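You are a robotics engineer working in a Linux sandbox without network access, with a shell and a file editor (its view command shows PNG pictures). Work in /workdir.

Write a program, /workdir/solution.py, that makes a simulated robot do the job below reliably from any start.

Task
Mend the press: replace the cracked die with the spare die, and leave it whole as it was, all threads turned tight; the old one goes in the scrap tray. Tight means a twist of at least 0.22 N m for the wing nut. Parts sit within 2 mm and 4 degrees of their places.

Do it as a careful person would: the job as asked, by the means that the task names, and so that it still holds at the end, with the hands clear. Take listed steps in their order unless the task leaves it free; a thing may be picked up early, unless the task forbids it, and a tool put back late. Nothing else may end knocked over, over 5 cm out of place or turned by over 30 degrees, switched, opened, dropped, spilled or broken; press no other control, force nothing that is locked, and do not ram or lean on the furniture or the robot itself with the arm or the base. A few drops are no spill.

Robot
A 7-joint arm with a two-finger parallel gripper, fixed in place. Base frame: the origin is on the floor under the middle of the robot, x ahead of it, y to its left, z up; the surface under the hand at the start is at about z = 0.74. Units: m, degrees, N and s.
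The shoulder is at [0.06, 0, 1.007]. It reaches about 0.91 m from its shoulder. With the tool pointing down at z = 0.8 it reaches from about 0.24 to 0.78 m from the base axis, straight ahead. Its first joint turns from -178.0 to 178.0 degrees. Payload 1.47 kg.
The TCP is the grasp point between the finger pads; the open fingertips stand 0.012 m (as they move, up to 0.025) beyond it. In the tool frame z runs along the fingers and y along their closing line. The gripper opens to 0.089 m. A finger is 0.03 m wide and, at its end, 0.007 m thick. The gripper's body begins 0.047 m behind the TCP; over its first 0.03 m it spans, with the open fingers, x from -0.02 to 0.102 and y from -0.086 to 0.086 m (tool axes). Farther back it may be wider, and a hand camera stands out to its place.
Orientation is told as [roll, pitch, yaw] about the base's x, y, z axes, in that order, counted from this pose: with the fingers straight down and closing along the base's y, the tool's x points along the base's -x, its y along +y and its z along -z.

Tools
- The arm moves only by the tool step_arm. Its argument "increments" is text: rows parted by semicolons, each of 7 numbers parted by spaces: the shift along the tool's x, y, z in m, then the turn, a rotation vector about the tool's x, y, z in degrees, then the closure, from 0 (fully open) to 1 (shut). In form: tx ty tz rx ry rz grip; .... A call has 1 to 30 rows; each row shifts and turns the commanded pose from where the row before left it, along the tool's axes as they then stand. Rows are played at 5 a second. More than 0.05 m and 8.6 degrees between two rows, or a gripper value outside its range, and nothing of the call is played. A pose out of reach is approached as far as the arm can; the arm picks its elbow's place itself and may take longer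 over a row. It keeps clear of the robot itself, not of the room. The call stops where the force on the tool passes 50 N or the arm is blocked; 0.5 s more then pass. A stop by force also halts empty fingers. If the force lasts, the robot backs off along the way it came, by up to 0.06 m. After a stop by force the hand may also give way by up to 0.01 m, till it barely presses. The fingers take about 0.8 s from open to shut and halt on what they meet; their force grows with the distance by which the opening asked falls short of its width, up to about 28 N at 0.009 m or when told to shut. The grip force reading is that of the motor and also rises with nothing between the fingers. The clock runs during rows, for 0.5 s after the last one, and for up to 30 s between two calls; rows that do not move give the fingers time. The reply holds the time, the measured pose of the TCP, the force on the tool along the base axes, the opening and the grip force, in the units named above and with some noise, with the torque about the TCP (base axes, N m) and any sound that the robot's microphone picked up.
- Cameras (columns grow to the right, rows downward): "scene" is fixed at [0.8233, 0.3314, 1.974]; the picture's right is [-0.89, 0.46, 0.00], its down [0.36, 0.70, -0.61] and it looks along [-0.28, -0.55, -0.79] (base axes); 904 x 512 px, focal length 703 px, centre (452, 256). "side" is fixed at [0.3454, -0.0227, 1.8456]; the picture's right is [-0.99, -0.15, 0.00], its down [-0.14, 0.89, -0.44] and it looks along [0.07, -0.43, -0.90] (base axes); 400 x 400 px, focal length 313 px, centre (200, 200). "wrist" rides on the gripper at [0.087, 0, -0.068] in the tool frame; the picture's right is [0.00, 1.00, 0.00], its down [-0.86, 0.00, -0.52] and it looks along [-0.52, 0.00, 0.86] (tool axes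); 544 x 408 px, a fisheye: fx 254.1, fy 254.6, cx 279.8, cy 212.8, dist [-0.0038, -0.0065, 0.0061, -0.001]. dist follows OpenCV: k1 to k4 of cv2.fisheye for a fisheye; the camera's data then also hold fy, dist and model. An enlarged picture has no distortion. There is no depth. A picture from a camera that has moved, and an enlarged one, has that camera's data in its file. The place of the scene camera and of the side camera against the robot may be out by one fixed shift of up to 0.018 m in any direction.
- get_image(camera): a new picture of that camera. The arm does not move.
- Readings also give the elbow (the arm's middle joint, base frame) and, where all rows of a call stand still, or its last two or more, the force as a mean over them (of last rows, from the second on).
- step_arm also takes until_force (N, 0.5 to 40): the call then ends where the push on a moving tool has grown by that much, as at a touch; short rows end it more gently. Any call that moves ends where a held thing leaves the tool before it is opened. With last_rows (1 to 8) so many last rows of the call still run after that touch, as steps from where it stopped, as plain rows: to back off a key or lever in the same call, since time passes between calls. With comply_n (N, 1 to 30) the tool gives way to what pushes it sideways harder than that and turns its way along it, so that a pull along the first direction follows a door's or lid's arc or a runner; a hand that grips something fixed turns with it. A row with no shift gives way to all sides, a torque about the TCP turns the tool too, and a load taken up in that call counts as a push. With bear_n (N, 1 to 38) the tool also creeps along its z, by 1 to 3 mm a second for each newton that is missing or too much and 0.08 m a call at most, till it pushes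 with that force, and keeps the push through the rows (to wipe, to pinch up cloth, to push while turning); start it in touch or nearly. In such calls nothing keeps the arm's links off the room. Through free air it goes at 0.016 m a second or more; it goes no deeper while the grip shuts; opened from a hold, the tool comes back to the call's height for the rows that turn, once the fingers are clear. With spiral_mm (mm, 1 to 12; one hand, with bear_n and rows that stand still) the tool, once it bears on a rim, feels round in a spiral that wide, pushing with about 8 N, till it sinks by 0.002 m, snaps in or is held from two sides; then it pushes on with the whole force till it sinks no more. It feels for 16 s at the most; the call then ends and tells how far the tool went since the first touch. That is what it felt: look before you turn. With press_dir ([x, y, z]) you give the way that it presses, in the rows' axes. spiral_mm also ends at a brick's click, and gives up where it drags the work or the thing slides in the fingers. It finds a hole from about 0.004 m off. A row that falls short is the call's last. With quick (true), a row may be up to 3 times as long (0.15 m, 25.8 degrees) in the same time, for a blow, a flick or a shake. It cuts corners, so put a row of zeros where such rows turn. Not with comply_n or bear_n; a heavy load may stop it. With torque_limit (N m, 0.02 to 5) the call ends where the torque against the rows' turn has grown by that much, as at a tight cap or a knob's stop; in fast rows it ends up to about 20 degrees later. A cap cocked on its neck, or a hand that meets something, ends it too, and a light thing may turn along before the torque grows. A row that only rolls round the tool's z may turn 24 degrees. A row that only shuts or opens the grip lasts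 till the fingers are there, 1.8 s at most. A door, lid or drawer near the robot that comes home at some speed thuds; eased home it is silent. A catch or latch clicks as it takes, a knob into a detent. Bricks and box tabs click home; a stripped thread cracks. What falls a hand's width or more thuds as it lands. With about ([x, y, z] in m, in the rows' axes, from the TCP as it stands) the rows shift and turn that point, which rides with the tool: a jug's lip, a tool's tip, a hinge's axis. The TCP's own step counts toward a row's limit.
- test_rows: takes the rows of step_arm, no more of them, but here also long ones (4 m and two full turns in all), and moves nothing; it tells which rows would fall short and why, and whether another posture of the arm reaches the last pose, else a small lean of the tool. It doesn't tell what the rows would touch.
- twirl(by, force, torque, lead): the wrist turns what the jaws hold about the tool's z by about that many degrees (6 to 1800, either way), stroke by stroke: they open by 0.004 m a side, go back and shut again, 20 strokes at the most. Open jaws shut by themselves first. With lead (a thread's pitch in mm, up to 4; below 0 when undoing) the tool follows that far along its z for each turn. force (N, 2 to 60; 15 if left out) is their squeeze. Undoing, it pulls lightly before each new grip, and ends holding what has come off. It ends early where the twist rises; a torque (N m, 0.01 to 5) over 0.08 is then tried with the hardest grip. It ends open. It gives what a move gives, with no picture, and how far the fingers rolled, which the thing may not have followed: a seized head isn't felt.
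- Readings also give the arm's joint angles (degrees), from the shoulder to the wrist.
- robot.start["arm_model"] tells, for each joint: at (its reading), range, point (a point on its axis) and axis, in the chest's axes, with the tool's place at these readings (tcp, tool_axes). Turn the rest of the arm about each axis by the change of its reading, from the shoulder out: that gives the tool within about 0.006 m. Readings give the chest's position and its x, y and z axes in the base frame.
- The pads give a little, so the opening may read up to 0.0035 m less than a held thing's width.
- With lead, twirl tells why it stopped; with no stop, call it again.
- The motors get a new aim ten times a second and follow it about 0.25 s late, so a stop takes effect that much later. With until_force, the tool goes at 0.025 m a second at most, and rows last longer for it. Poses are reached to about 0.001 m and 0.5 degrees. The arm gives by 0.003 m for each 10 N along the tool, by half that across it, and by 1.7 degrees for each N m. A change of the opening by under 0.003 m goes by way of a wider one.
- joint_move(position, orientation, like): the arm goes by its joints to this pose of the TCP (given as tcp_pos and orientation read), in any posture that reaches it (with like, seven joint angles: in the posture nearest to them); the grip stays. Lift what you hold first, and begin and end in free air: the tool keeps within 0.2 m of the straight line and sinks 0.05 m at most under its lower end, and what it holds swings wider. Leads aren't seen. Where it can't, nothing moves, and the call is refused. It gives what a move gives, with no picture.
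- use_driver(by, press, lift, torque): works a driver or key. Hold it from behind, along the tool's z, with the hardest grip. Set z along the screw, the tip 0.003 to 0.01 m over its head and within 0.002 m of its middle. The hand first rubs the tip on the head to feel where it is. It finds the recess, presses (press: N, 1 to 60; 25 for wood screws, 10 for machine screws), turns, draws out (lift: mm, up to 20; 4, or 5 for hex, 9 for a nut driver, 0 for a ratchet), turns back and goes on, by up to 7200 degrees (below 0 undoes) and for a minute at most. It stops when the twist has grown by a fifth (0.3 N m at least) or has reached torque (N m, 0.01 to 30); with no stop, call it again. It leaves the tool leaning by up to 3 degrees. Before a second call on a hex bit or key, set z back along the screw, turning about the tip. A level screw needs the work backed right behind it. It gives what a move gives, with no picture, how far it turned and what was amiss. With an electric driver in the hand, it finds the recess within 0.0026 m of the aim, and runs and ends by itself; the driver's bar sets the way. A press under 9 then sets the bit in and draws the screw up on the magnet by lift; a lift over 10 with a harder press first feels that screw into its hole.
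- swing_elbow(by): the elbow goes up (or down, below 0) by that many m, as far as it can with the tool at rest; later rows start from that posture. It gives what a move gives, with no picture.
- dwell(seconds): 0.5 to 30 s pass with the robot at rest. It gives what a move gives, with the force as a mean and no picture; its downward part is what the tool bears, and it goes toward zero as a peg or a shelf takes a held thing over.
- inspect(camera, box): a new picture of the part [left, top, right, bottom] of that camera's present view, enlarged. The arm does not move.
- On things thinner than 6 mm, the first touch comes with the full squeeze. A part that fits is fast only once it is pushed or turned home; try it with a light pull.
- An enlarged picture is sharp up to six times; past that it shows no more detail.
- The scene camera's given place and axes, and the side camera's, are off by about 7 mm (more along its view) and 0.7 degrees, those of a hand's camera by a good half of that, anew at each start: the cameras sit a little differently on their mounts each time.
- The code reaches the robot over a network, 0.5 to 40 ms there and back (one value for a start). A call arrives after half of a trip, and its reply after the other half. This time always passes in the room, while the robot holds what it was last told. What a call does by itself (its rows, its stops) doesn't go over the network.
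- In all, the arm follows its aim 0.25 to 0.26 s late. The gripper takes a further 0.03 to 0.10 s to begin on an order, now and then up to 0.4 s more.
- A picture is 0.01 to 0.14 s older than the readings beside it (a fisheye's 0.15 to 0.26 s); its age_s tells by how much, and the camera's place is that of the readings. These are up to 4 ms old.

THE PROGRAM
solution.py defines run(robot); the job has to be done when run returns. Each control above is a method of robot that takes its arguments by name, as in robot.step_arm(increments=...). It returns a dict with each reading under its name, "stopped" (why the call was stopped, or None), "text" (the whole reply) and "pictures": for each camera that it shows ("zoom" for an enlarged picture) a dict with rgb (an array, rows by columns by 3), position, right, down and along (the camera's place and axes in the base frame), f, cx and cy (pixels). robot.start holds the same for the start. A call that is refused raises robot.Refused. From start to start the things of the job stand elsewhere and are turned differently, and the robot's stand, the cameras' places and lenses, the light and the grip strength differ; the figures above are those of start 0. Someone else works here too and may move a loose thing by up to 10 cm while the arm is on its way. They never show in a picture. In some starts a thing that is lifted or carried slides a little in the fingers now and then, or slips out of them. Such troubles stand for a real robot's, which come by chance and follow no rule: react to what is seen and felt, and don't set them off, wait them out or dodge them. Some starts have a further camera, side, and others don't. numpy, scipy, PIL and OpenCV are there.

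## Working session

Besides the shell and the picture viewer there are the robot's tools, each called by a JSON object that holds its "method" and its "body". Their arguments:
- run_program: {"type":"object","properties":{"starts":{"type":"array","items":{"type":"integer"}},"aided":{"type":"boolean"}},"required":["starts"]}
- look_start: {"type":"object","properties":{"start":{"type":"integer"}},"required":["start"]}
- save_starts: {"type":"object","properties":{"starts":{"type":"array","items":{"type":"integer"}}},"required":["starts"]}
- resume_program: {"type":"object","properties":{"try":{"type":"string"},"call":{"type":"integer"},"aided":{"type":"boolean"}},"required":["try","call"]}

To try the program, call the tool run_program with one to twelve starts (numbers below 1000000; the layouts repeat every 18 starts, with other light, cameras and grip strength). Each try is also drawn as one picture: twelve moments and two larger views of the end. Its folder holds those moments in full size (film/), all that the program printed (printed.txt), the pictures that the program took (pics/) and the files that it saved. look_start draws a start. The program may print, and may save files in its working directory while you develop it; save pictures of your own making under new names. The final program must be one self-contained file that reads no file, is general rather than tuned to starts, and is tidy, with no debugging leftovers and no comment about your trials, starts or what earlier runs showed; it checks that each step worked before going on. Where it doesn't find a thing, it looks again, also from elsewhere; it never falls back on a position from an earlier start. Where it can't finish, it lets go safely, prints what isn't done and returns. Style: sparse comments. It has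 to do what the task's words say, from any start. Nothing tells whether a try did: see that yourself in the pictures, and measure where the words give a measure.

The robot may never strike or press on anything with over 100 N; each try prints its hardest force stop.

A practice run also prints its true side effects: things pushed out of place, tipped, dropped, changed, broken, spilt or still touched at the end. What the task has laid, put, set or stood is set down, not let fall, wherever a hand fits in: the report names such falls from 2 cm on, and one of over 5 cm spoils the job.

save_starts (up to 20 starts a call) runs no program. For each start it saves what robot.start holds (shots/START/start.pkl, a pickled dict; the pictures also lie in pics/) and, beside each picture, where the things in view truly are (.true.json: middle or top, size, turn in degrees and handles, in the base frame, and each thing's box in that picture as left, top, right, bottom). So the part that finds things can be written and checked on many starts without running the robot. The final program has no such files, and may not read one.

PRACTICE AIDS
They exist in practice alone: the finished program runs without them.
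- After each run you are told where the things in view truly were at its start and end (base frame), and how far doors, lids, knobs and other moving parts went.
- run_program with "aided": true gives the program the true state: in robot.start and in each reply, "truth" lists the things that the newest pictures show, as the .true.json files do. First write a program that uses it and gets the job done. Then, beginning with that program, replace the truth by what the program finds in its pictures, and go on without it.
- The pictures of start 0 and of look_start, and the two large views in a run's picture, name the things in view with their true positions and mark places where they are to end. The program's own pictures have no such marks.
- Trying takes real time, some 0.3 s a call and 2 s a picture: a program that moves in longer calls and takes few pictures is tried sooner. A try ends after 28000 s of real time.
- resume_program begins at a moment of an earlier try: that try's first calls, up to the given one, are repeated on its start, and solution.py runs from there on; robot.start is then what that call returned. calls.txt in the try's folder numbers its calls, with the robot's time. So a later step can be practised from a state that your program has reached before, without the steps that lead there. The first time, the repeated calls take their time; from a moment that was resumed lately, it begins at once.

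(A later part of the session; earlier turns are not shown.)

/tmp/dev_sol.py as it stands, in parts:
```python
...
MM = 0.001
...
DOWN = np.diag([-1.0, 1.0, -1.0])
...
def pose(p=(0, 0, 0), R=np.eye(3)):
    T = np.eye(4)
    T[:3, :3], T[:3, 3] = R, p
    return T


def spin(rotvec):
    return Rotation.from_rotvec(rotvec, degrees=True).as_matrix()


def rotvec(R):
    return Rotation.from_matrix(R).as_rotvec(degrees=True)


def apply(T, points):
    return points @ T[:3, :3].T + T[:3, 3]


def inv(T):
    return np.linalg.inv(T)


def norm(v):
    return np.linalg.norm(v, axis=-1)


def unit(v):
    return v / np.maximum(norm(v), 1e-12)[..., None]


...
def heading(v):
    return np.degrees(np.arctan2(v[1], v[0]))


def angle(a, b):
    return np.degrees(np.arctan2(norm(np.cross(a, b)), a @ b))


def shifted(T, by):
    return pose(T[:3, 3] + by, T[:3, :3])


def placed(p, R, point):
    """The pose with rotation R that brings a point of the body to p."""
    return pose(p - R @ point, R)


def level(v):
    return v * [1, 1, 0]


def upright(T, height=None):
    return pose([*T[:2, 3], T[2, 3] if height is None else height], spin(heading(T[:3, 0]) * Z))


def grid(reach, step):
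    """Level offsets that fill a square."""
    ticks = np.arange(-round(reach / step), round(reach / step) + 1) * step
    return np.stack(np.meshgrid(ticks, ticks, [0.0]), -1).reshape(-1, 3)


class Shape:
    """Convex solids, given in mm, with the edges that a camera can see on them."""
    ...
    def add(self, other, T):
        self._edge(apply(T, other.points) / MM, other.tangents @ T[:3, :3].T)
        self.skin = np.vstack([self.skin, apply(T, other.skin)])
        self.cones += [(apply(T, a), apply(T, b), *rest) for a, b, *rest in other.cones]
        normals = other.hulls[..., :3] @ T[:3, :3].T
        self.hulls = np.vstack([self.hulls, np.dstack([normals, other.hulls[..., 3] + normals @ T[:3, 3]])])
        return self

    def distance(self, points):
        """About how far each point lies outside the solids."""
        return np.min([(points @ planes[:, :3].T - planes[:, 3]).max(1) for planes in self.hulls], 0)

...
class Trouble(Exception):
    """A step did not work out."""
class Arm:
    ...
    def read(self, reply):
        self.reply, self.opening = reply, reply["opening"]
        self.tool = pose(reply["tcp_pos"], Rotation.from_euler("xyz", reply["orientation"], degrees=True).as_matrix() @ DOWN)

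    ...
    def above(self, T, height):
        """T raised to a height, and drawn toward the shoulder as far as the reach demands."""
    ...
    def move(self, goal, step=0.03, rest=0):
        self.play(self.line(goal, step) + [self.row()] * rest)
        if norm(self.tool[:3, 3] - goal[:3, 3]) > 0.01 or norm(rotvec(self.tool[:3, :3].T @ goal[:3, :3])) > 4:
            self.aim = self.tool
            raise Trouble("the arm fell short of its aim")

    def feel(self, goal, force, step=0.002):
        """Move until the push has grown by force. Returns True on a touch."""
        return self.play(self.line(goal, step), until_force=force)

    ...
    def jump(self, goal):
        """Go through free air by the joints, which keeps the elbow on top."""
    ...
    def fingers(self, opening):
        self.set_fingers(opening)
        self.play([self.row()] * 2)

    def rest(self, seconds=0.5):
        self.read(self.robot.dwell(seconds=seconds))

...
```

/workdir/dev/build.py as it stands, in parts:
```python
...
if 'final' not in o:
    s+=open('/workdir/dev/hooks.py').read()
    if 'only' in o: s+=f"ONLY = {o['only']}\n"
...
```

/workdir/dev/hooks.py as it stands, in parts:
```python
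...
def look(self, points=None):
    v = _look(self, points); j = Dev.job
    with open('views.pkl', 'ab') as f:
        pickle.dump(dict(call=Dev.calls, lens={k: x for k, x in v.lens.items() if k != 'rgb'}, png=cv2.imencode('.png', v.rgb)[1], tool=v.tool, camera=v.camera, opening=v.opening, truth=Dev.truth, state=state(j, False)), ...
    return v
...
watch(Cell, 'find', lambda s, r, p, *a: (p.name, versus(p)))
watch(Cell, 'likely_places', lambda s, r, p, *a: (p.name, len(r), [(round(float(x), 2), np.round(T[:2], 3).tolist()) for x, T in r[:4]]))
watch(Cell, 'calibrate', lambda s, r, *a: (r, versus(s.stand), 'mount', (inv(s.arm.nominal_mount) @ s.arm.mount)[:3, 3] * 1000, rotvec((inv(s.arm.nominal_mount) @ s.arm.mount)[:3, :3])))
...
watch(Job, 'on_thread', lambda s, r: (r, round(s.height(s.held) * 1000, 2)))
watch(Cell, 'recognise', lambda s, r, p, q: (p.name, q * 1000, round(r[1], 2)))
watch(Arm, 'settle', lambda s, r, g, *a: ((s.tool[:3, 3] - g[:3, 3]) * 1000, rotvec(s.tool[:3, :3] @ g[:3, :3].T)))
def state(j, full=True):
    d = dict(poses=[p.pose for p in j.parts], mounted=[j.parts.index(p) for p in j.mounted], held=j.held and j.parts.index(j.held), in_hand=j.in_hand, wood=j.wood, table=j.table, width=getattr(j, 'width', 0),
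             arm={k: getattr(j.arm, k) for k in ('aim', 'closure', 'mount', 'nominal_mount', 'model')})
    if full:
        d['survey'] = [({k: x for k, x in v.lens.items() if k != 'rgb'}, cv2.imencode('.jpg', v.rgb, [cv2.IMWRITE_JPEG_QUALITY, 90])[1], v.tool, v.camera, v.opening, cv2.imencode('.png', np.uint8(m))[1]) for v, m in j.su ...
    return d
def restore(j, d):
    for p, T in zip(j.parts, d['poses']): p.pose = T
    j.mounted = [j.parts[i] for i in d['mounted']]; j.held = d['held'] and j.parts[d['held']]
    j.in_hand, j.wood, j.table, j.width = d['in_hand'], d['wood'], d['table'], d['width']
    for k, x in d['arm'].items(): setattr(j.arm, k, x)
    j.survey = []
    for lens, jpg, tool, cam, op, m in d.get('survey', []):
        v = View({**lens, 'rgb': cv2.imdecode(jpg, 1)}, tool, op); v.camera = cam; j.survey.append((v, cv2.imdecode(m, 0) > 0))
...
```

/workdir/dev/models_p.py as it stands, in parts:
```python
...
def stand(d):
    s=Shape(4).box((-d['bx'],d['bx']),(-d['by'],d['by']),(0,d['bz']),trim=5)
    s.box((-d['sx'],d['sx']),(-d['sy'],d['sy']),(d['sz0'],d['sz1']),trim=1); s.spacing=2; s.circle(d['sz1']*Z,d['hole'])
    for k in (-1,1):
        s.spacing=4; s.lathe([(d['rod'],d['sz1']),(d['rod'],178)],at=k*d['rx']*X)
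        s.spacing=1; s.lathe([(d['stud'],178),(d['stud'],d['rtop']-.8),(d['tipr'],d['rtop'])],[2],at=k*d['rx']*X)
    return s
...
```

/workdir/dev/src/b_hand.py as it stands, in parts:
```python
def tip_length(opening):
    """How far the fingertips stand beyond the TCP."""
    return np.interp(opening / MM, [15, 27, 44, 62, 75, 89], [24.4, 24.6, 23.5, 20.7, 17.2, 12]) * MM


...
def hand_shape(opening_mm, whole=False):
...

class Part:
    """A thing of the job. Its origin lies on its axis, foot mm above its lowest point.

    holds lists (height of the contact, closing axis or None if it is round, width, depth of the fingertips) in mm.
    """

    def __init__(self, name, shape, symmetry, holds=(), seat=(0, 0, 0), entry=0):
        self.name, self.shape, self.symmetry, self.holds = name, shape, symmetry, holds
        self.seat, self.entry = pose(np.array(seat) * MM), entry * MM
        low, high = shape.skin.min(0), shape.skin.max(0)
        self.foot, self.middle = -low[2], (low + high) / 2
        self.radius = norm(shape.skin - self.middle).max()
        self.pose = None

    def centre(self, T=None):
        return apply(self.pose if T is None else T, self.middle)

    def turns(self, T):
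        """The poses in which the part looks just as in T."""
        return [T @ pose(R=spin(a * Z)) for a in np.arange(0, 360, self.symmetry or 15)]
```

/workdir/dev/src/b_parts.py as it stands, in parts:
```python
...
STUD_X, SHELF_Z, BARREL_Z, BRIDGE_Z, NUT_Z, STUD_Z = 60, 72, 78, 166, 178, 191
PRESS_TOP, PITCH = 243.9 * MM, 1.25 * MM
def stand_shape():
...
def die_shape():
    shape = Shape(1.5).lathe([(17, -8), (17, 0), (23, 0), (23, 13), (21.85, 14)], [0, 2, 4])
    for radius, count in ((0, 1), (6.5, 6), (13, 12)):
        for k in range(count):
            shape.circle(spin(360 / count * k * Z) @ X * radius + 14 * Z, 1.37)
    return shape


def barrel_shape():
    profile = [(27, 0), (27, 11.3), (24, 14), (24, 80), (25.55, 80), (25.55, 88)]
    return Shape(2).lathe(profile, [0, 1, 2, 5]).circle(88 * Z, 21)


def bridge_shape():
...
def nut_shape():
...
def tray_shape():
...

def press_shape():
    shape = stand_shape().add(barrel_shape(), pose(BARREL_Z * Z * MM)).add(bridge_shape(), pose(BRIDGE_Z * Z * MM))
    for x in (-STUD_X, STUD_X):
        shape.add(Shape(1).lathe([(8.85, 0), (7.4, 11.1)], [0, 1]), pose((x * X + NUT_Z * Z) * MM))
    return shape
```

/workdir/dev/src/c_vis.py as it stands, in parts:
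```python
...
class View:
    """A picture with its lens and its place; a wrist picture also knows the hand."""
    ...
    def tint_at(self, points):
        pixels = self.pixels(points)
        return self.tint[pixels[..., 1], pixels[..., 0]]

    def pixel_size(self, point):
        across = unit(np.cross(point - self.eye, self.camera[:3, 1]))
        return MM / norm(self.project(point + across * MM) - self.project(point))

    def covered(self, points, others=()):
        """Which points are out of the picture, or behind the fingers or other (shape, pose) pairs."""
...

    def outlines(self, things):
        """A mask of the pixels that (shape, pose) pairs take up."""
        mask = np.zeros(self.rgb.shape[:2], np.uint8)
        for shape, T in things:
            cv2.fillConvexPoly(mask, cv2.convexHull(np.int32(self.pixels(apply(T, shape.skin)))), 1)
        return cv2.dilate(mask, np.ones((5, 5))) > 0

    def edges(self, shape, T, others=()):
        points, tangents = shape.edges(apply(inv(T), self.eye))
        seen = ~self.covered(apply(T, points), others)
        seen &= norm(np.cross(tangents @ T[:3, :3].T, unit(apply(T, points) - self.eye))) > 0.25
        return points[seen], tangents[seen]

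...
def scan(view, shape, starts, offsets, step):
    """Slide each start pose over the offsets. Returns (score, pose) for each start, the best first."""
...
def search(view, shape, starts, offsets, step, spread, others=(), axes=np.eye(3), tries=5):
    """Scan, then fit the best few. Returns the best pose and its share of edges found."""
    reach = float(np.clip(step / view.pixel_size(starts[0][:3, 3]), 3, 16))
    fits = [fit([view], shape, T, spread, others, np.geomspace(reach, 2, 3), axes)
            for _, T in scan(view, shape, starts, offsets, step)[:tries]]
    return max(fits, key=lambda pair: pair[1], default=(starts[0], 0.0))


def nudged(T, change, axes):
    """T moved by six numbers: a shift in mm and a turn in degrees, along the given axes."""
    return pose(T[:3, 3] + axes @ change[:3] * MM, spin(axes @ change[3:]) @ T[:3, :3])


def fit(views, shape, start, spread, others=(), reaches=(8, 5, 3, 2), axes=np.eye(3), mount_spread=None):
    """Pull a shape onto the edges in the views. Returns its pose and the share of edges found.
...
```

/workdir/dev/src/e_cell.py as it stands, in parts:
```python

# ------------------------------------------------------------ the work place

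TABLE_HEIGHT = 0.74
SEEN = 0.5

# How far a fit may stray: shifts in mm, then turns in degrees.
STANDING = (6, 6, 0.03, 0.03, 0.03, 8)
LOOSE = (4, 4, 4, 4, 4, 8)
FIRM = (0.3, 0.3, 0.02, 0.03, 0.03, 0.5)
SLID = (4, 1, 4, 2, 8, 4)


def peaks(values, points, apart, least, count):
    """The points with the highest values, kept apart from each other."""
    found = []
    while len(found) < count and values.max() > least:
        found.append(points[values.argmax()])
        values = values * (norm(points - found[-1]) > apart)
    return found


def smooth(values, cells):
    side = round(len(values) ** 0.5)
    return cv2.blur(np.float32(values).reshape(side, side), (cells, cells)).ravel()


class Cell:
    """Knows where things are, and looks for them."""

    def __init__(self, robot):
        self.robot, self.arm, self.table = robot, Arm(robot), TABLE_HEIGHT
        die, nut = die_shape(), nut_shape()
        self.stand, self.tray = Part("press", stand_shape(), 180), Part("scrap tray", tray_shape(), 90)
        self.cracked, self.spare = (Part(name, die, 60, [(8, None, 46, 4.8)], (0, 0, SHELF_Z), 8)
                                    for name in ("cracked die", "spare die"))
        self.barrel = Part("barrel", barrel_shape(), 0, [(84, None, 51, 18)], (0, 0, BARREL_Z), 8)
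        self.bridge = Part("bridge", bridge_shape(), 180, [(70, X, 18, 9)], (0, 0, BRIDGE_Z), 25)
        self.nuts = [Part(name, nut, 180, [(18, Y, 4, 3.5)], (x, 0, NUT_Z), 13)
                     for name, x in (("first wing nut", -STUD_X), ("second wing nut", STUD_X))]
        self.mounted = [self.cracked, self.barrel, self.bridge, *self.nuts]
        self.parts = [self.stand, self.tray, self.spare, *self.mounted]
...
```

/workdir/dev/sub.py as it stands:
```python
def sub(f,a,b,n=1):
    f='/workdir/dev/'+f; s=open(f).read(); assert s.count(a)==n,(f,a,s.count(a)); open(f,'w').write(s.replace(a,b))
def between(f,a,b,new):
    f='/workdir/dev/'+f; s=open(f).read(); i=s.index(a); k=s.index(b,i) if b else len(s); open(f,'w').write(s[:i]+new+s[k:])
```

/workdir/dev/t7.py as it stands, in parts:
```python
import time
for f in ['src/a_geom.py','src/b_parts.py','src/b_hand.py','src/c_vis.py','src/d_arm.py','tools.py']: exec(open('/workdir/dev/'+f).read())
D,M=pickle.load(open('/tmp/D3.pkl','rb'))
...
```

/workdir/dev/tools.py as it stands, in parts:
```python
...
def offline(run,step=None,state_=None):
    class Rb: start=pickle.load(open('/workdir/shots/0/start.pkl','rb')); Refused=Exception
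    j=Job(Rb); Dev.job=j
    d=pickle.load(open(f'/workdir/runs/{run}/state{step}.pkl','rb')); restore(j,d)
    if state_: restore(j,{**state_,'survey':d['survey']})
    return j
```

View /tmp/m.png

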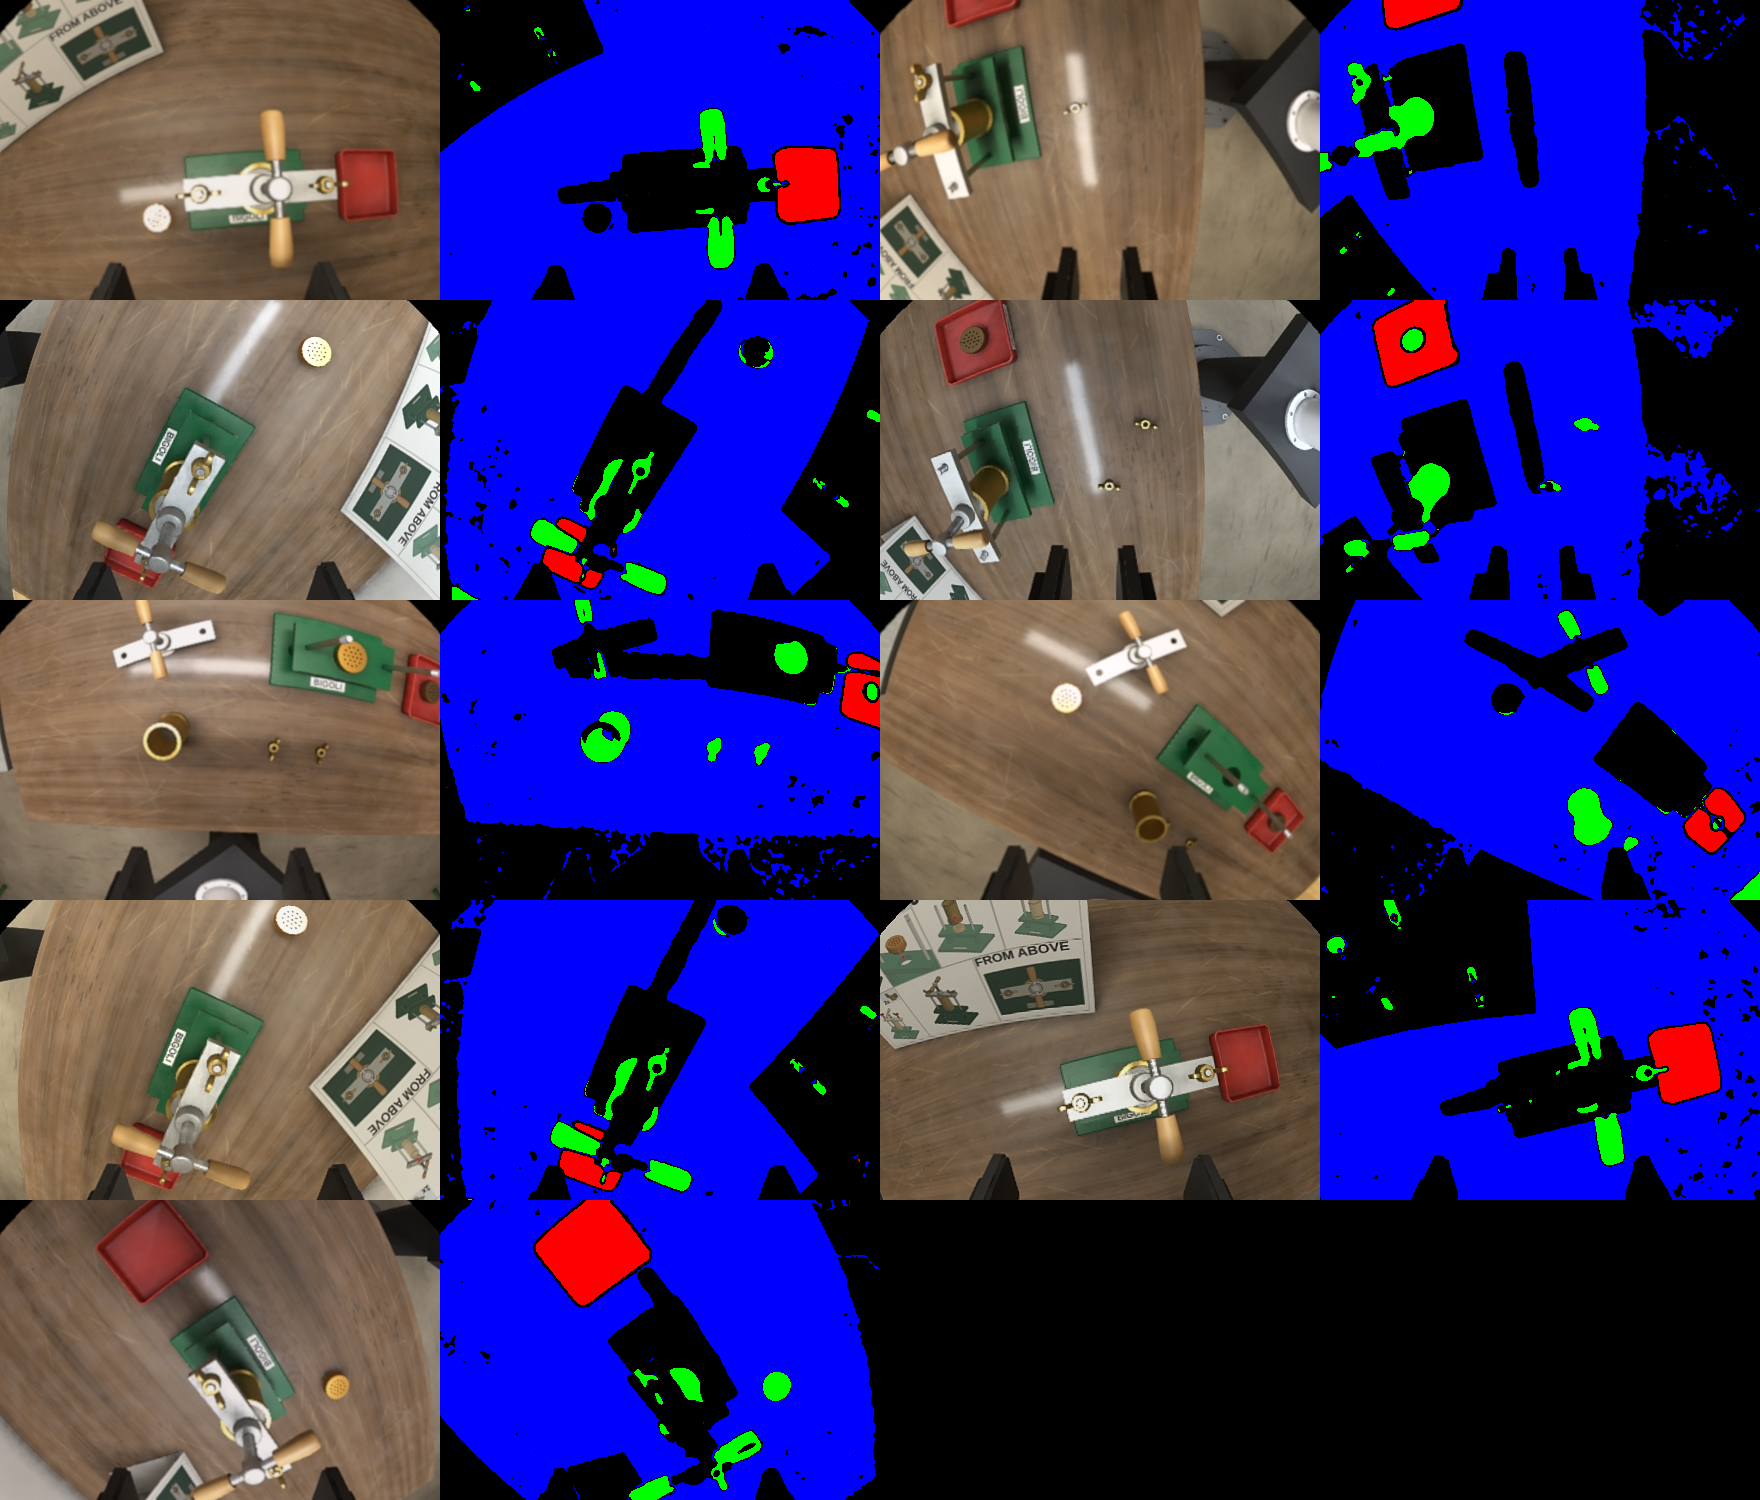

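```bash
cd /workdir/dev; cp -r src /tmp/src_023; cat > /tmp/e.py <<'E'
exec(open('sub.py').read())
between('src/b_parts.py','def press_shape',None,'')
between('src/b_hand.py','class Part:',None,'''class Part:
    """A thing of the job. Its origin lies on its axis, foot above its lowest point; it is yellowish from tan upward.

    holds lists (height of the contact, closing axis or None if it is round, width, depths of the fingertips).
    entry is how far it sinks into the press on the way to its seat. All are given in mm.
    """

    def __init__(self, name, shape, symmetry, holds=(), seat=(0, 0, 0), entry=0, tan=-np.inf):
        self.name, self.shape, self.symmetry, self.holds = name, shape, symmetry, holds
        self.seat, self.entry = pose(np.array(seat) * MM), entry * MM
        self.tan = shape.skin[shape.skin[:, 2] >= tan * MM]
        low, high = shape.skin.min(0), shape.skin.max(0)
        self.foot, self.middle = -low[2], (low + high) / 2
        self.radius = norm(shape.skin - self.middle).max()
        self.pose = self.seat

    def centre(self, T=None):
        return apply(self.pose if T is None else T, self.middle)

    def skin(self, T=None):
        return apply(self.pose if T is None else T, self.shape.skin)

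    def resting(self, p, R):
        """The pose with rotation R that has the part's middle over p and its lowest point level with p."""
        T = placed(p, R, self.middle)
        return shifted(T, (p[2] - self.skin(T)[:, 2].min()) * Z)

    def turns(self, T):
        """The poses in which the part looks just as in T."""
        return [T @ pose(R=spin(a * Z)) for a in np.arange(0, 360, self.symmetry or 15)]

    def like(self, T):
        """Of the poses that look like T, the one that is turned least from the last known."""
        return min(self.turns(T), key=lambda turned: norm(rotvec(turned[:3, :3].T @ self.pose[:3, :3])))

    def attitudes(self, tilts, step):
        for tilt in tilts:
            ways = np.linspace(0, 360, max(1, round(360 * np.sin(np.radians(tilt)) / step)), endpoint=False)
            for way, yaw in product(ways, np.arange(0, self.symmetry or 1, step)):
                yield spin(tilt * spin(way * Z) @ X) @ spin(yaw * Z)
''')
between('src/c_vis.py','    def outlines','    def edges','''    def outlines(self, clouds):
        """A mask of the pixels within the outlines of some clouds of points."""
        mask = np.zeros(self.rgb.shape[:2], np.uint8)
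        for points in filter(len, clouds):
            cv2.fillConvexPoly(mask, cv2.convexHull(np.int32(self.pixels(points))), 1)
        return cv2.dilate(mask, np.ones((5, 5))) > 0

''')
sub('src/c_vis.py','''def nudged(''','''def locate(views, shape, starts, offsets, step, spread, others, tries):
    """Scan in the first view, find the distance in the others, and fit in all of them."""
    main, reach = views[0], float(np.clip(step / views[0].pixel_size(starts[0][:3, 3]), 4, 20))
    fits = [fit([main], shape, T, spread, others, np.geomspace(reach, 3, 3))
            for _, T in scan(main, shape, starts, offsets, step)[:tries]]
    found = []
    for T, _ in sorted(fits, key=lambda pair: -pair[1])[:tries // 8 + 1]:
        depths = np.arange(-12, 13)[:, None] * step / 2 * unit(T[:3, 3] - main.eye) * (spread[2] > 1)
        for view in views[1:]:
            found += [fit(views, shape, moved, spread, others, (12, 8, 5, 3, 2)) for _, moved in scan(view, shape, [T], depths, step / 2)]
    return max(found, key=lambda pair: pair[1], default=(starts[0], 0.0))


def nudged(''')
open('src/e_cell.py','w').write('''
# ------------------------------------------------------------ the work place

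TABLE_HEIGHT, TRAY_FLOOR = 0.74, 0.004
SEEN = 0.5

# How far a fit may stray: shifts in mm, then turns in degrees.
STANDING = (6, 6, 0.03, 0.03, 0.03, 8)
LOOSE = (8, 8, 8, 10, 10, 10)
FIRM = (0.3, 0.3, 0.02, 0.03, 0.03, 0.5)
SLID = (4, 1, 4, 2, 8, 4)


def peaks(values, points, apart, least, count):
    """The points with the highest values, kept apart from each other."""
    found = []
    while len(found) < count and values.max(initial=least) > least:
        found.append(points[values.argmax()])
        values = values * (norm(points - found[-1]) > apart)
    return found


def smooth(values, cells):
    side = round(len(values) ** 0.5)
    return cv2.blur(np.float32(values).reshape(side, side), (cells, cells)).ravel()


class Cell:
    """Knows where things are, and looks for them."""

    def __init__(self, robot):
        self.robot, self.arm, self.table = robot, Arm(robot), TABLE_HEIGHT
        die, nut = die_shape(), nut_shape()
        self.stand = Part("press", stand_shape(), 180, tan=np.inf)
        self.tray = Part("scrap tray", tray_shape(), 90, tan=np.inf)
        self.cracked, self.spare = (Part(name, die, 60, [(7, None, 46, (9, 3.8))], (0, 0, SHELF_Z), 8)
                                    for name in ("cracked die", "spare die"))
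        holds = [(84, None, 51, (18, 8)), (58, None, 48, (12,))]
        self.barrel = Part("barrel", barrel_shape(), 0, holds, (0, 0, BARREL_Z), 8)
        holds = [(70, X, 18, (9, 5)), (6, Y, 30, (6,))]
        self.bridge = Part("bridge", bridge_shape(), 180, holds, (0, 0, BRIDGE_Z), 25, tan=60)
        holds = [(18, Y, 4, (3.5,)), (14.5, X, 38.5, (5, 2))]
        self.nuts = [Part(name, nut, 180, holds, (x, 0, NUT_Z), 13)
                     for name, x in (("first wing nut", -STUD_X), ("second wing nut", STUD_X))]
        self.mounted = [self.cracked, self.barrel, self.bridge, *self.nuts]
        self.parts = [self.stand, self.tray, self.spare, *self.mounted]
        self.missing = {part: None for part in self.parts[:3]}  # with the place where each was lost
        self.held = self.in_hand = self.wood = None
        self.survey = []

    def known(self, *but):
        hidden = [*but, *self.missing, *(self.mounted if self.stand in self.missing else [])]
        return [part for part in self.parts if part not in hidden]

    def others(self, *but):
        return [(part.shape, part.pose) for part in self.known(*but)]

    def seat(self, part):
        return self.stand.pose @ part.seat

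    def on_table(self, p):
        return level(p) + self.table * Z

    def stands(self, part):
        return angle(part.pose[:3, 2], Z) < 5 and abs(part.pose[2, 3] - part.foot - self.table) < 0.003

    def move_press(self, T):
        for part in (*self.mounted, self.stand):
            part.pose = T @ inv(self.stand.pose) @ part.pose

    def travel(self, goal):
        """Go to a tool pose, over the top of everything unless it is close by."""
        arm = self.arm
        if norm(level(goal[:3, 3] - arm.aim[:3, 3])) > 0.02 or norm(rotvec(goal[:3, :3].T @ arm.aim[:3, :3])) > 12:
            top = max([self.table + 0.2] + [part.skin()[:, 2].max() for part in self.known(self.held)])
            load = np.vstack([hand_shape(0, True).skin, *([self.held.skin(self.in_hand)] if self.held else [])])
            below = max(-(load @ T[2, :3]).min() for T in (arm.aim, goal))
            start, end = (arm.above(T, top + below + 0.03) for T in (arm.aim, goal))
            if end is None:
                raise Trouble("a place is out of reach")
            if start is not None and start[2, 3] > arm.aim[2, 3] + MM:
                arm.move(start)
            arm.jump(end)
        arm.move(goal, rest=1)

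    def view_from(self, target, distance, roll=0, tilt=0, side=0, slant=14):
        """Bring the camera to a distance from the target, with the last joint at about roll."""
        arm = self.arm
        R = spin((heading(target - arm.shoulder) + 180 - roll) * Z) @ DOWN @ spin(tilt * Y)
        eye = target - distance * R @ spin(-slant * Y) @ Z + side * R[:, 1]
        goal = arm.above(placed(eye, R, arm.mount[:3, 3]), self.table + 0.3)
        if goal is None:
            raise Trouble("a viewpoint is out of reach")
        self.travel(goal)

    def look_at(self, *parts, margin=0.01):
        if self.held:
            self.held.pose = self.arm.tool @ self.in_hand
        points = np.vstack([part.skin()[::3] for part in parts])
        return self.arm.look(np.vstack([points + margin * way for way in (X, -X, Y, -Y)]))

    # The press and the camera's mount

    def green_spots(self, views):
        points = self.on_table(self.arm.shoulder) + 0.03 * Z + grid(0.8, 0.01)
        green = sum((view.tint_at(points)[:, :2].sum(1) < -0.5) & ~view.covered(points) for view in views)
        return peaks(smooth(green, 13) * (norm(level(points - self.arm.shoulder)) < 0.8), points, 0.12, 0.15, 3)

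    def press_guesses(self):
        arm, start = self.arm, self.robot.start["pictures"]
        yield from self.green_spots([arm.wide] + [View(start[name]) for name in start if name != "wrist"])
        first = heading(arm.wide.tool[:3, 3] - arm.shoulder)
        for way in np.clip(first + np.array([0, 45, -45, 90, -90, 135]), -110, 110):
            self.view_from(self.on_table(arm.shoulder) + spin(way * Z) @ X * 0.5, 0.5)
            yield from self.green_spots([arm.look()])

    def find_press(self):
        press = Shape()
        for part in (self.stand, *self.mounted):
            if part not in self.nuts:
                press.add(part.shape, part.seat)
        for guess in self.press_guesses():
            self.view_from(self.on_table(guess), 0.45)
            view = self.arm.look()
            starts = [pose(self.on_table(guess), spin(yaw * Z)) for yaw in range(0, 180, 5)]
            T, score = search(view, press, starts, grid(0.07, 0.004), 0.004, (10, 10, 10, 0.5, 0.5, 5))
            if score > 0.35 and self.calibrate(press, upright(self.stand.like(T)), view):
                return
        raise Trouble("the press was not found")

    def calibrate(self, press, T, first):
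        """Fit the press and the mount of the camera together, in views from all round."""
        arm, wide, close = self.arm, [first], []
        for roll, tilt, side in ((-120, 0, 0.04), (0, 25, -0.04), (120, 0, -0.03)):
            self.view_from(T[:3, 3] + 0.12 * Z, 0.29, roll, tilt, side, 26)
            wide.append(arm.look())
            close.append(arm.look(apply(T, press.skin)))
        spread, mount_spread = (20, 20, 20, 0.03, 0.03, 5), (8, 8, 8, 0.6, 0.6, 0.6)
        T, _ = fit(wide, press, T, spread, reaches=(14, 9, 6, 3), mount_spread=mount_spread)
        for view in close:
            view.camera = view.tool @ inv(first.tool) @ first.camera
        T, score = fit(close, press, T, spread, reaches=(6, 4, 2.5, 2), mount_spread=mount_spread)
        if score < 0.55:
            return False
        arm.mount, self.table = inv(close[0].tool) @ close[0].camera, T[2, 3]
        self.move_press(upright(T))
        del self.missing[self.stand]
        if self.bridge in self.mounted:
            self.feel_height()
        for view in wide:
            view.camera = view.tool @ arm.mount
        ring = self.stand.pose[:3, 3] + grid(0.22, 0.01)
        self.wood = np.median(np.vstack([view.tint_at(ring[~view.covered(ring, self.others())]) for view in wide]), 0)
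        for view in wide:
            self.remember(view)
        return True

    def feel_height(self):
        """Touch the top of the bridge, as the camera judges heights less well than the rest."""
        arm, top = self.arm, apply(self.stand.pose, PRESS_TOP * Z)
        goal = pose(top + tip_length(0) * Z, spin((heading(top - arm.shoulder) + 180) * Z) @ DOWN)
        arm.fingers(0)
        self.travel(shifted(goal, 0.012 * Z))
        error = (arm.tool[2, 3] - goal[2, 3]) * Z if arm.feel(shifted(goal, -0.008 * Z), 2) else 0 * Z
        arm.move(shifted(goal, 0.02 * Z))
        arm.mount, self.table = shifted(arm.mount, -error), self.table + error[2]
        self.move_press(shifted(self.stand.pose, error))

    # Free room

    def bare(self, tint):
        off = tint - self.wood
        return np.all((off > [-0.045, -0.18, -0.7]) & (off < [0.045, 0.3, 0.5]), -1)

    def remember(self, view):
        """Keep a wide view with the pixels whose rays are free down to the table or a known thing."""
        free = self.bare(view.tint) | view.outlines(part.skin() for part in self.known())
        self.survey.append((view, cv2.medianBlur(np.uint8(free), 7) > 0))

    def unseen(self, points):
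        """Which points no view has shown to be free air."""
        unseen = np.ones(len(points), bool)
        for view, free in self.survey:
            pixels = view.pixels(points)
            unseen &= ~free[pixels[:, 1], pixels[:, 0]] | (pixels % (view.size - 1) == 0).any(1)
        return unseen

    def free_spots(self, part, count):
        """Places on the table near the press that leave room round the part."""
        points = self.on_table(self.stand.pose[:3, 3]) + grid(0.45, 0.01)
        table = np.any([self.bare(view.tint_at(points)) & ~view.covered(points) for view, _ in self.survey], 0)
        gap = np.ones(len(points))
        for other in self.known(part):
            outline = cv2.convexHull(np.float32(other.skin()[:, :2] / MM))
            away = -np.array([cv2.pointPolygonTest(outline, tuple(p / MM), True) for p in points[:, :2]]) * MM
            table |= away < 0.03
            gap = np.minimum(gap, away - (0.03 if other in (self.stand, self.tray, self.spare) else 0))
        side = round(len(points) ** 0.5)
        edge = cv2.distanceTransform(np.uint8(smooth(table, 5) > 0.6).reshape(side, side), cv2.DIST_L2, 5).ravel() * 0.01
        size, out = norm(level(part.shape.skin)).max(), norm(level(points - self.arm.shoulder))
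        worth = (1 - norm(level(points - self.stand.pose[:3, 3])) - 3 * np.maximum(0.05 + size - gap, 0)
                 - 2 * np.maximum(0.09 + size - edge, 0) - 2 * np.maximum(out - 0.58, 0))
        return peaks(worth * (np.minimum(gap, edge) > size + 0.01) * (out > 0.3) * (out < 0.66), points, 0.04, 0, count)

    # Single things

    def sight(self, part, view=None, spread=STANDING):
        """Measure a thing close to where it should be. Returns whether it is there."""
        view, others = view or self.look_at(part), self.others(part)
        T, score = fit([view], part.shape, part.pose, spread, others)
        if score < 0.62:
            yaws = np.arange(0, part.symmetry or 1, 6) if part in self.nuts else np.arange(-18, 19, 3)
            starts = [placed(part.centre(), spin(yaw * Z) @ part.pose[:3, :3], part.middle) for yaw in yaws]
            T, score = max((T, score), search(view, part.shape, starts, grid(0.012, 0.001), 0.0015, spread, others),
                           key=lambda pair: pair[1])
        if score > SEEN and part is self.stand:
            self.move_press(upright(T, self.table))
        elif score > SEEN:
            part.pose = part.like(T)
        return score > SEEN

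    def sight_held(self, view):
        """Measure how the held part sits in the fingers. The further it seems to have slid, the more proof is asked."""
        part, axes = self.held, view.tool[:3, :3]
        others, start = self.others(part), view.tool @ self.in_hand
        fits = [(*fit([view], part.shape, start, FIRM, others, axes=axes), 0),
                (*fit([view], part.shape, start, SLID, others, (14, 8, 5, 3, 2), axes), 0.06)]
        if max(score for _, score, _ in fits) < 0.6:
            pads = apply(view.tool, 0.016 * Z)
            starts = [placed(pads, spin(a * axes[:, 1]), pads) @ start for a in range(-32, 33, 4)]
            offsets = grid(0.012, 0.001)[:, [0, 2, 1]] @ axes.T
            fits.append((*search(view, part.shape, starts, offsets, 0.0015, SLID, others, axes), 0.15))
        T, score, _ = max(fits, key=lambda found: found[1] - found[2])
        if score > 0.4:
            part.pose, self.in_hand = T, inv(view.tool) @ T
        return score > 0.4

    def blobs(self, part, view, layers):
        """For the points of some level grids, how much something new and of the part's size stands out there."""
        off, bare = view.tint - self.wood, self.bare(view.tint)
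        known = view.outlines(other.skin() for other in self.known(part))
        tan = view.outlines(apply(other.pose, other.tan) for other in self.known(part))
        sharp = cv2.dilate(norm(np.dstack(view.slopes)), np.ones((17, 17))) > 1
        red, yellow = off[..., 0] > 0.3, (off[..., 0] < -0.08) & (off[..., 1] > -0.15)
        odd = red & ~known if part is self.tray else np.where(known, yellow & ~tan, ~bare & sharp & ~red)
        room = (bare | known | red) & ~odd
        cells = 31 if part is self.tray else min(2 * int(part.radius / 0.005) + 1, 15)
        found = []
        for points in layers:
            u, v = view.pixels(points).T
            ring = (9 * smooth(room[v, u], 3 * cells) - smooth(room[v, u], cells)) / 8
            found.append(smooth(odd[v, u], cells) * ring ** 2)
        return np.concatenate(found)

    def likely_places(self, part, views, around, reach):
        """Where the part may rest, on the table or on another thing; the likeliest first."""
        heights = np.arange(0.012, 0.02 if part is self.tray else 0.24, 0.012)
        layers = [self.on_table(around) + height * Z + grid(0.42, 0.004) for height in heights]
        blobs = np.array([self.blobs(part, view, layers) for view in views])
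        some = blobs.max(0) > 0.12
        points, blobs = np.vstack(layers)[some], blobs[:, some]
        gap = np.min([points[:, 2] - self.table] + [shape.distance(apply(inv(T), points)) for shape, T in self.others(part)], 0)
        borne = (gap > 0) & (gap < 0.6 * part.radius + 0.006)
        points, blobs = points[borne], blobs[:, borne]
        seen = ~np.array([view.covered(points, self.others(part)) for view in views])
        weight = (np.sqrt(np.maximum(blobs, 0)) * seen).sum(0) / (seen.sum(0) + 1)
        return peaks(weight / (1 + 0.5 * (norm(level(points - around)) / reach) ** 3), points, 0.02 + part.radius, 0.12, 2)

    def close_views(self, part, p):
        views, size = [], part.radius + 0.03
        for roll in (-120, 0, 120):
            self.view_from(p, 0.3, roll, slant=22)
            views.append(self.arm.look(np.vstack([p + size * way * np.eye(3) for way in (1, -1)])))
        return views

    def recognise(self, part, p, views):
        """The pose that fits best round a place, with its score. Upright on the table is tried first."""
        others, step = self.others(part), part.radius / 8
        views = sorted(views, key=lambda view: view.covered(p + grid(part.radius, step), others).mean())
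        offsets, found = grid(0.012 + 0.6 * part.radius, step / 2), [(part.pose, 0)]
        low = p[2] < self.table + 1.2 * part.radius
        if low:
            starts = [part.resting(self.on_table(p), R) for R in part.attitudes([0], 5)]
            found.append(locate(views, part.shape, starts, offsets, step / 2, STANDING, others, 8))
        if part.holds and found[-1][1] < 0.62:
            starts = [placed(p, R, part.middle) for R in part.attitudes(range(0, 181, 15), 15)]
            if low:
                starts = [part.resting(self.on_table(p), T[:3, :3]) for T in starts]
            found.append(locate(views, part.shape, starts, grid(0.012 + 0.6 * part.radius, step), step, LOOSE, others, 60))
        T, score = max(found, key=lambda pair: pair[1])
        taken = any(other.shape is part.shape and norm(other.centre() - part.centre(T)) < 0.01 for other in self.known(part))
        return T, 0 if taken else score

    def find(self, part):
        """Look for a missing thing from several sides, first near where it was lost and then all round the press."""
        press, lost = self.stand.pose[:3, 3], self.missing[part]
        around, reach = (press, 0.35) if lost is None else (lost, 0.14)
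        targets = [around] * (1 if lost is None else 2) + [press + spin(way * Z) @ X * 0.25 for way in range(0, 360, 60)]
        views, tried = [view for view, _ in self.survey] if lost is None else [], []
        for i, target in enumerate([around] * (lost is None) + targets):
            for roll in () if lost is None and i == 0 else (-110, 40) if i % 2 else (110, -40):
                self.view_from(self.on_table(target), 0.42, roll)
                views.append(self.arm.look())
            for p in self.likely_places(part, views[-4:], target, reach if i < 1 else 0.3):
                if all(norm(p - before) > 0.02 for before in tried):
                    tried.append(p)
                    T, score = self.recognise(part, p, self.close_views(part, p))
                    if score > SEEN:
                        part.pose = part.like(T)
                        if self.stands(part):
                            part.pose = upright(part.pose, self.table + part.foot)
                        del self.missing[part]
                        return self.remember(self.arm.look())
        raise Trouble(f"the {part.name} was not found")
''')
E
python3 /tmp/e.py
python3 - <<'E'
exec(open('/workdir/dev/sub.py').read())
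sub('hooks.py',"d = dict(poses=[p.pose for p in j.parts],","d = dict(poses=[p.pose for p in j.parts], missing={j.parts.index(p): x for p, x in j.missing.items()}, extra={k: getattr(j, k) for k in ('twists',) if hasattr(j, k)},")
sub('hooks.py',"    for p, T in zip(j.parts, d['poses']): p.pose = T\n","    for p, T in zip(j.parts, d['poses']): p.pose = p.pose if T is None else T\n    j.missing = {j.parts[i]: x for i, x in d.get('missing', {i: None for i, T in enumerate(d['poses']) if T is None}).items()}\n    for k, x in d.get('extra', {}).items(): setattr(j, k, x)\n")
sub('hooks.py',"[(round(float(x), 2), np.round(T[:2], 3).tolist()) for x, T in r[:4]]","[np.round(T, 3).tolist() for T in r[:4]]")
sub('hooks.py',"lambda s, r, p, q: (p.name, q * 1000, round(r[1], 2))","lambda s, r, p, q, v: (p.name, q * 1000, round(r[1], 2), 'tilt', round(angle(r[0][:3, 2], Z)))")
E
cat > /tmp/a.py <<'E'
exec(open('/workdir/dev/env.py').read())
def log(*a): pass
for run in ['022_start32','022_start41','023_start100','023_start103','023_start105','023_start111']:
    vs=views(run)
    for k in (1,2,5,6,7):
        j=offline(run,1); p=j.parts[k]; true=p.centre()
        j.missing={p:None}
        if p in j.mounted: j.mounted.remove(p)
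        t=time.time()
        r=j.likely_places(p,[v for v,_ in j.survey[:4]],j.stand.pose[:3,3],0.35)
        print(run,p.name,[np.round((q-true)*1000).tolist() for q in r],round(time.time()-t,1))
E
python3 /tmp/a.py
```

```text
022_start32 scrap tray [[3.0, -0.0, -3.0], [-57.0, -88.0, -3.0]] 0.3
022_start32 spare die [[2.0, 1.0, 1.0], [-34.0, -31.0, 61.0]] 2.0
022_start32 bridge [[-28.0, 32.0, 19.0], [288.0, -84.0, -173.0]] 6.4
022_start32 first wing nut [[-6.0, -6.0, -9.0], [326.0, -46.0, -177.0]] 1.8
022_start32 second wing nut [[10.0, 6.0, 3.0], [30.0, 42.0, -177.0]] 1.6
022_start41 scrap tray [[3.0, -4.0, -3.0], [-85.0, -64.0, -3.0]] 0.3
022_start41 spare die [[5.0, 2.0, 1.0], [37.0, -270.0, 1.0]] 2.3
022_start41 bridge [[-32.0, 28.0, 19.0], [240.0, -128.0, -149.0]] 7.6
022_start41 first wing nut [[2.0, -1.0, 3.0], [294.0, -109.0, -177.0]] 2.1
022_start41 second wing nut [[10.0, 5.0, 3.0], [210.0, -195.0, -177.0]] 2.1
023_start100 scrap tray [[6.0, 2.0, -3.0], [-82.0, -58.0, -3.0]] 0.3
023_start100 spare die [[7.0, 4.0, 1.0], [-17.0, -260.0, 1.0]] 2.2
023_start100 bridge [[168.0, -96.0, -161.0], [4.0, -60.0, -185.0]] 8.1
023_start100 first wing nut [[215.0, -58.0, -177.0], [-5.0, -6.0, -9.0]] 2.2
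023_start100 second wing nut [[129.0, -142.0, -177.0], [-151.0, -106.0, -177.0]] 2.1
023_start103 scrap tray [[3.0, -0.0, -3.0], [-21.0, -104.0, -3.0]] 0.3
023_start103 spare die [[1.0, 5.0, 1.0], [101.0, -287.0, 1.0]] 2.2
023_start103 bridge [[-24.0, 32.0, 19.0], [76.0, 68.0, -185.0]] 7.9
023_start103 first wing nut [[-6.0, -6.0, -9.0], [-58.0, 22.0, -165.0]] 2.0
023_start103 second wing nut [[22.0, 14.0, -9.0], [34.0, 38.0, -177.0]] 2.1
023_start105 scrap tray [[3.0, -0.0, -3.0], [-97.0, -36.0, -3.0]] 0.2
023_start105 spare die [[3.0, 1.0, 1.0], [331.0, -227.0, 1.0]] 2.4
023_start105 bridge [[136.0, -80.0, -185.0], [20.0, -80.0, -185.0]] 7.7
023_start105 first wing nut [[-6.0, -6.0, -9.0], [166.0, -46.0, -177.0]] 2.3
023_start105 second wing nut [[82.0, -130.0, -177.0], [10.0, 10.0, -9.0]] 2.1
023_start111 scrap tray [[3.0, -0.0, -3.0], [-57.0, -88.0, -3.0]] 0.3
023_start111 spare die [[-2.0, -2.0, 1.0], [214.0, -242.0, 1.0]] 2.2
023_start111 bridge [[216.0, -68.0, -185.0], [-28.0, 32.0, 19.0]] 7.0
023_start111 first wing nut [[246.0, -22.0, -177.0], [-6.0, -6.0, -9.0]] 2.0
023_start111 second wing nut [[162.0, -106.0, -177.0], [10.0, 6.0, 3.0]] 1.8
```

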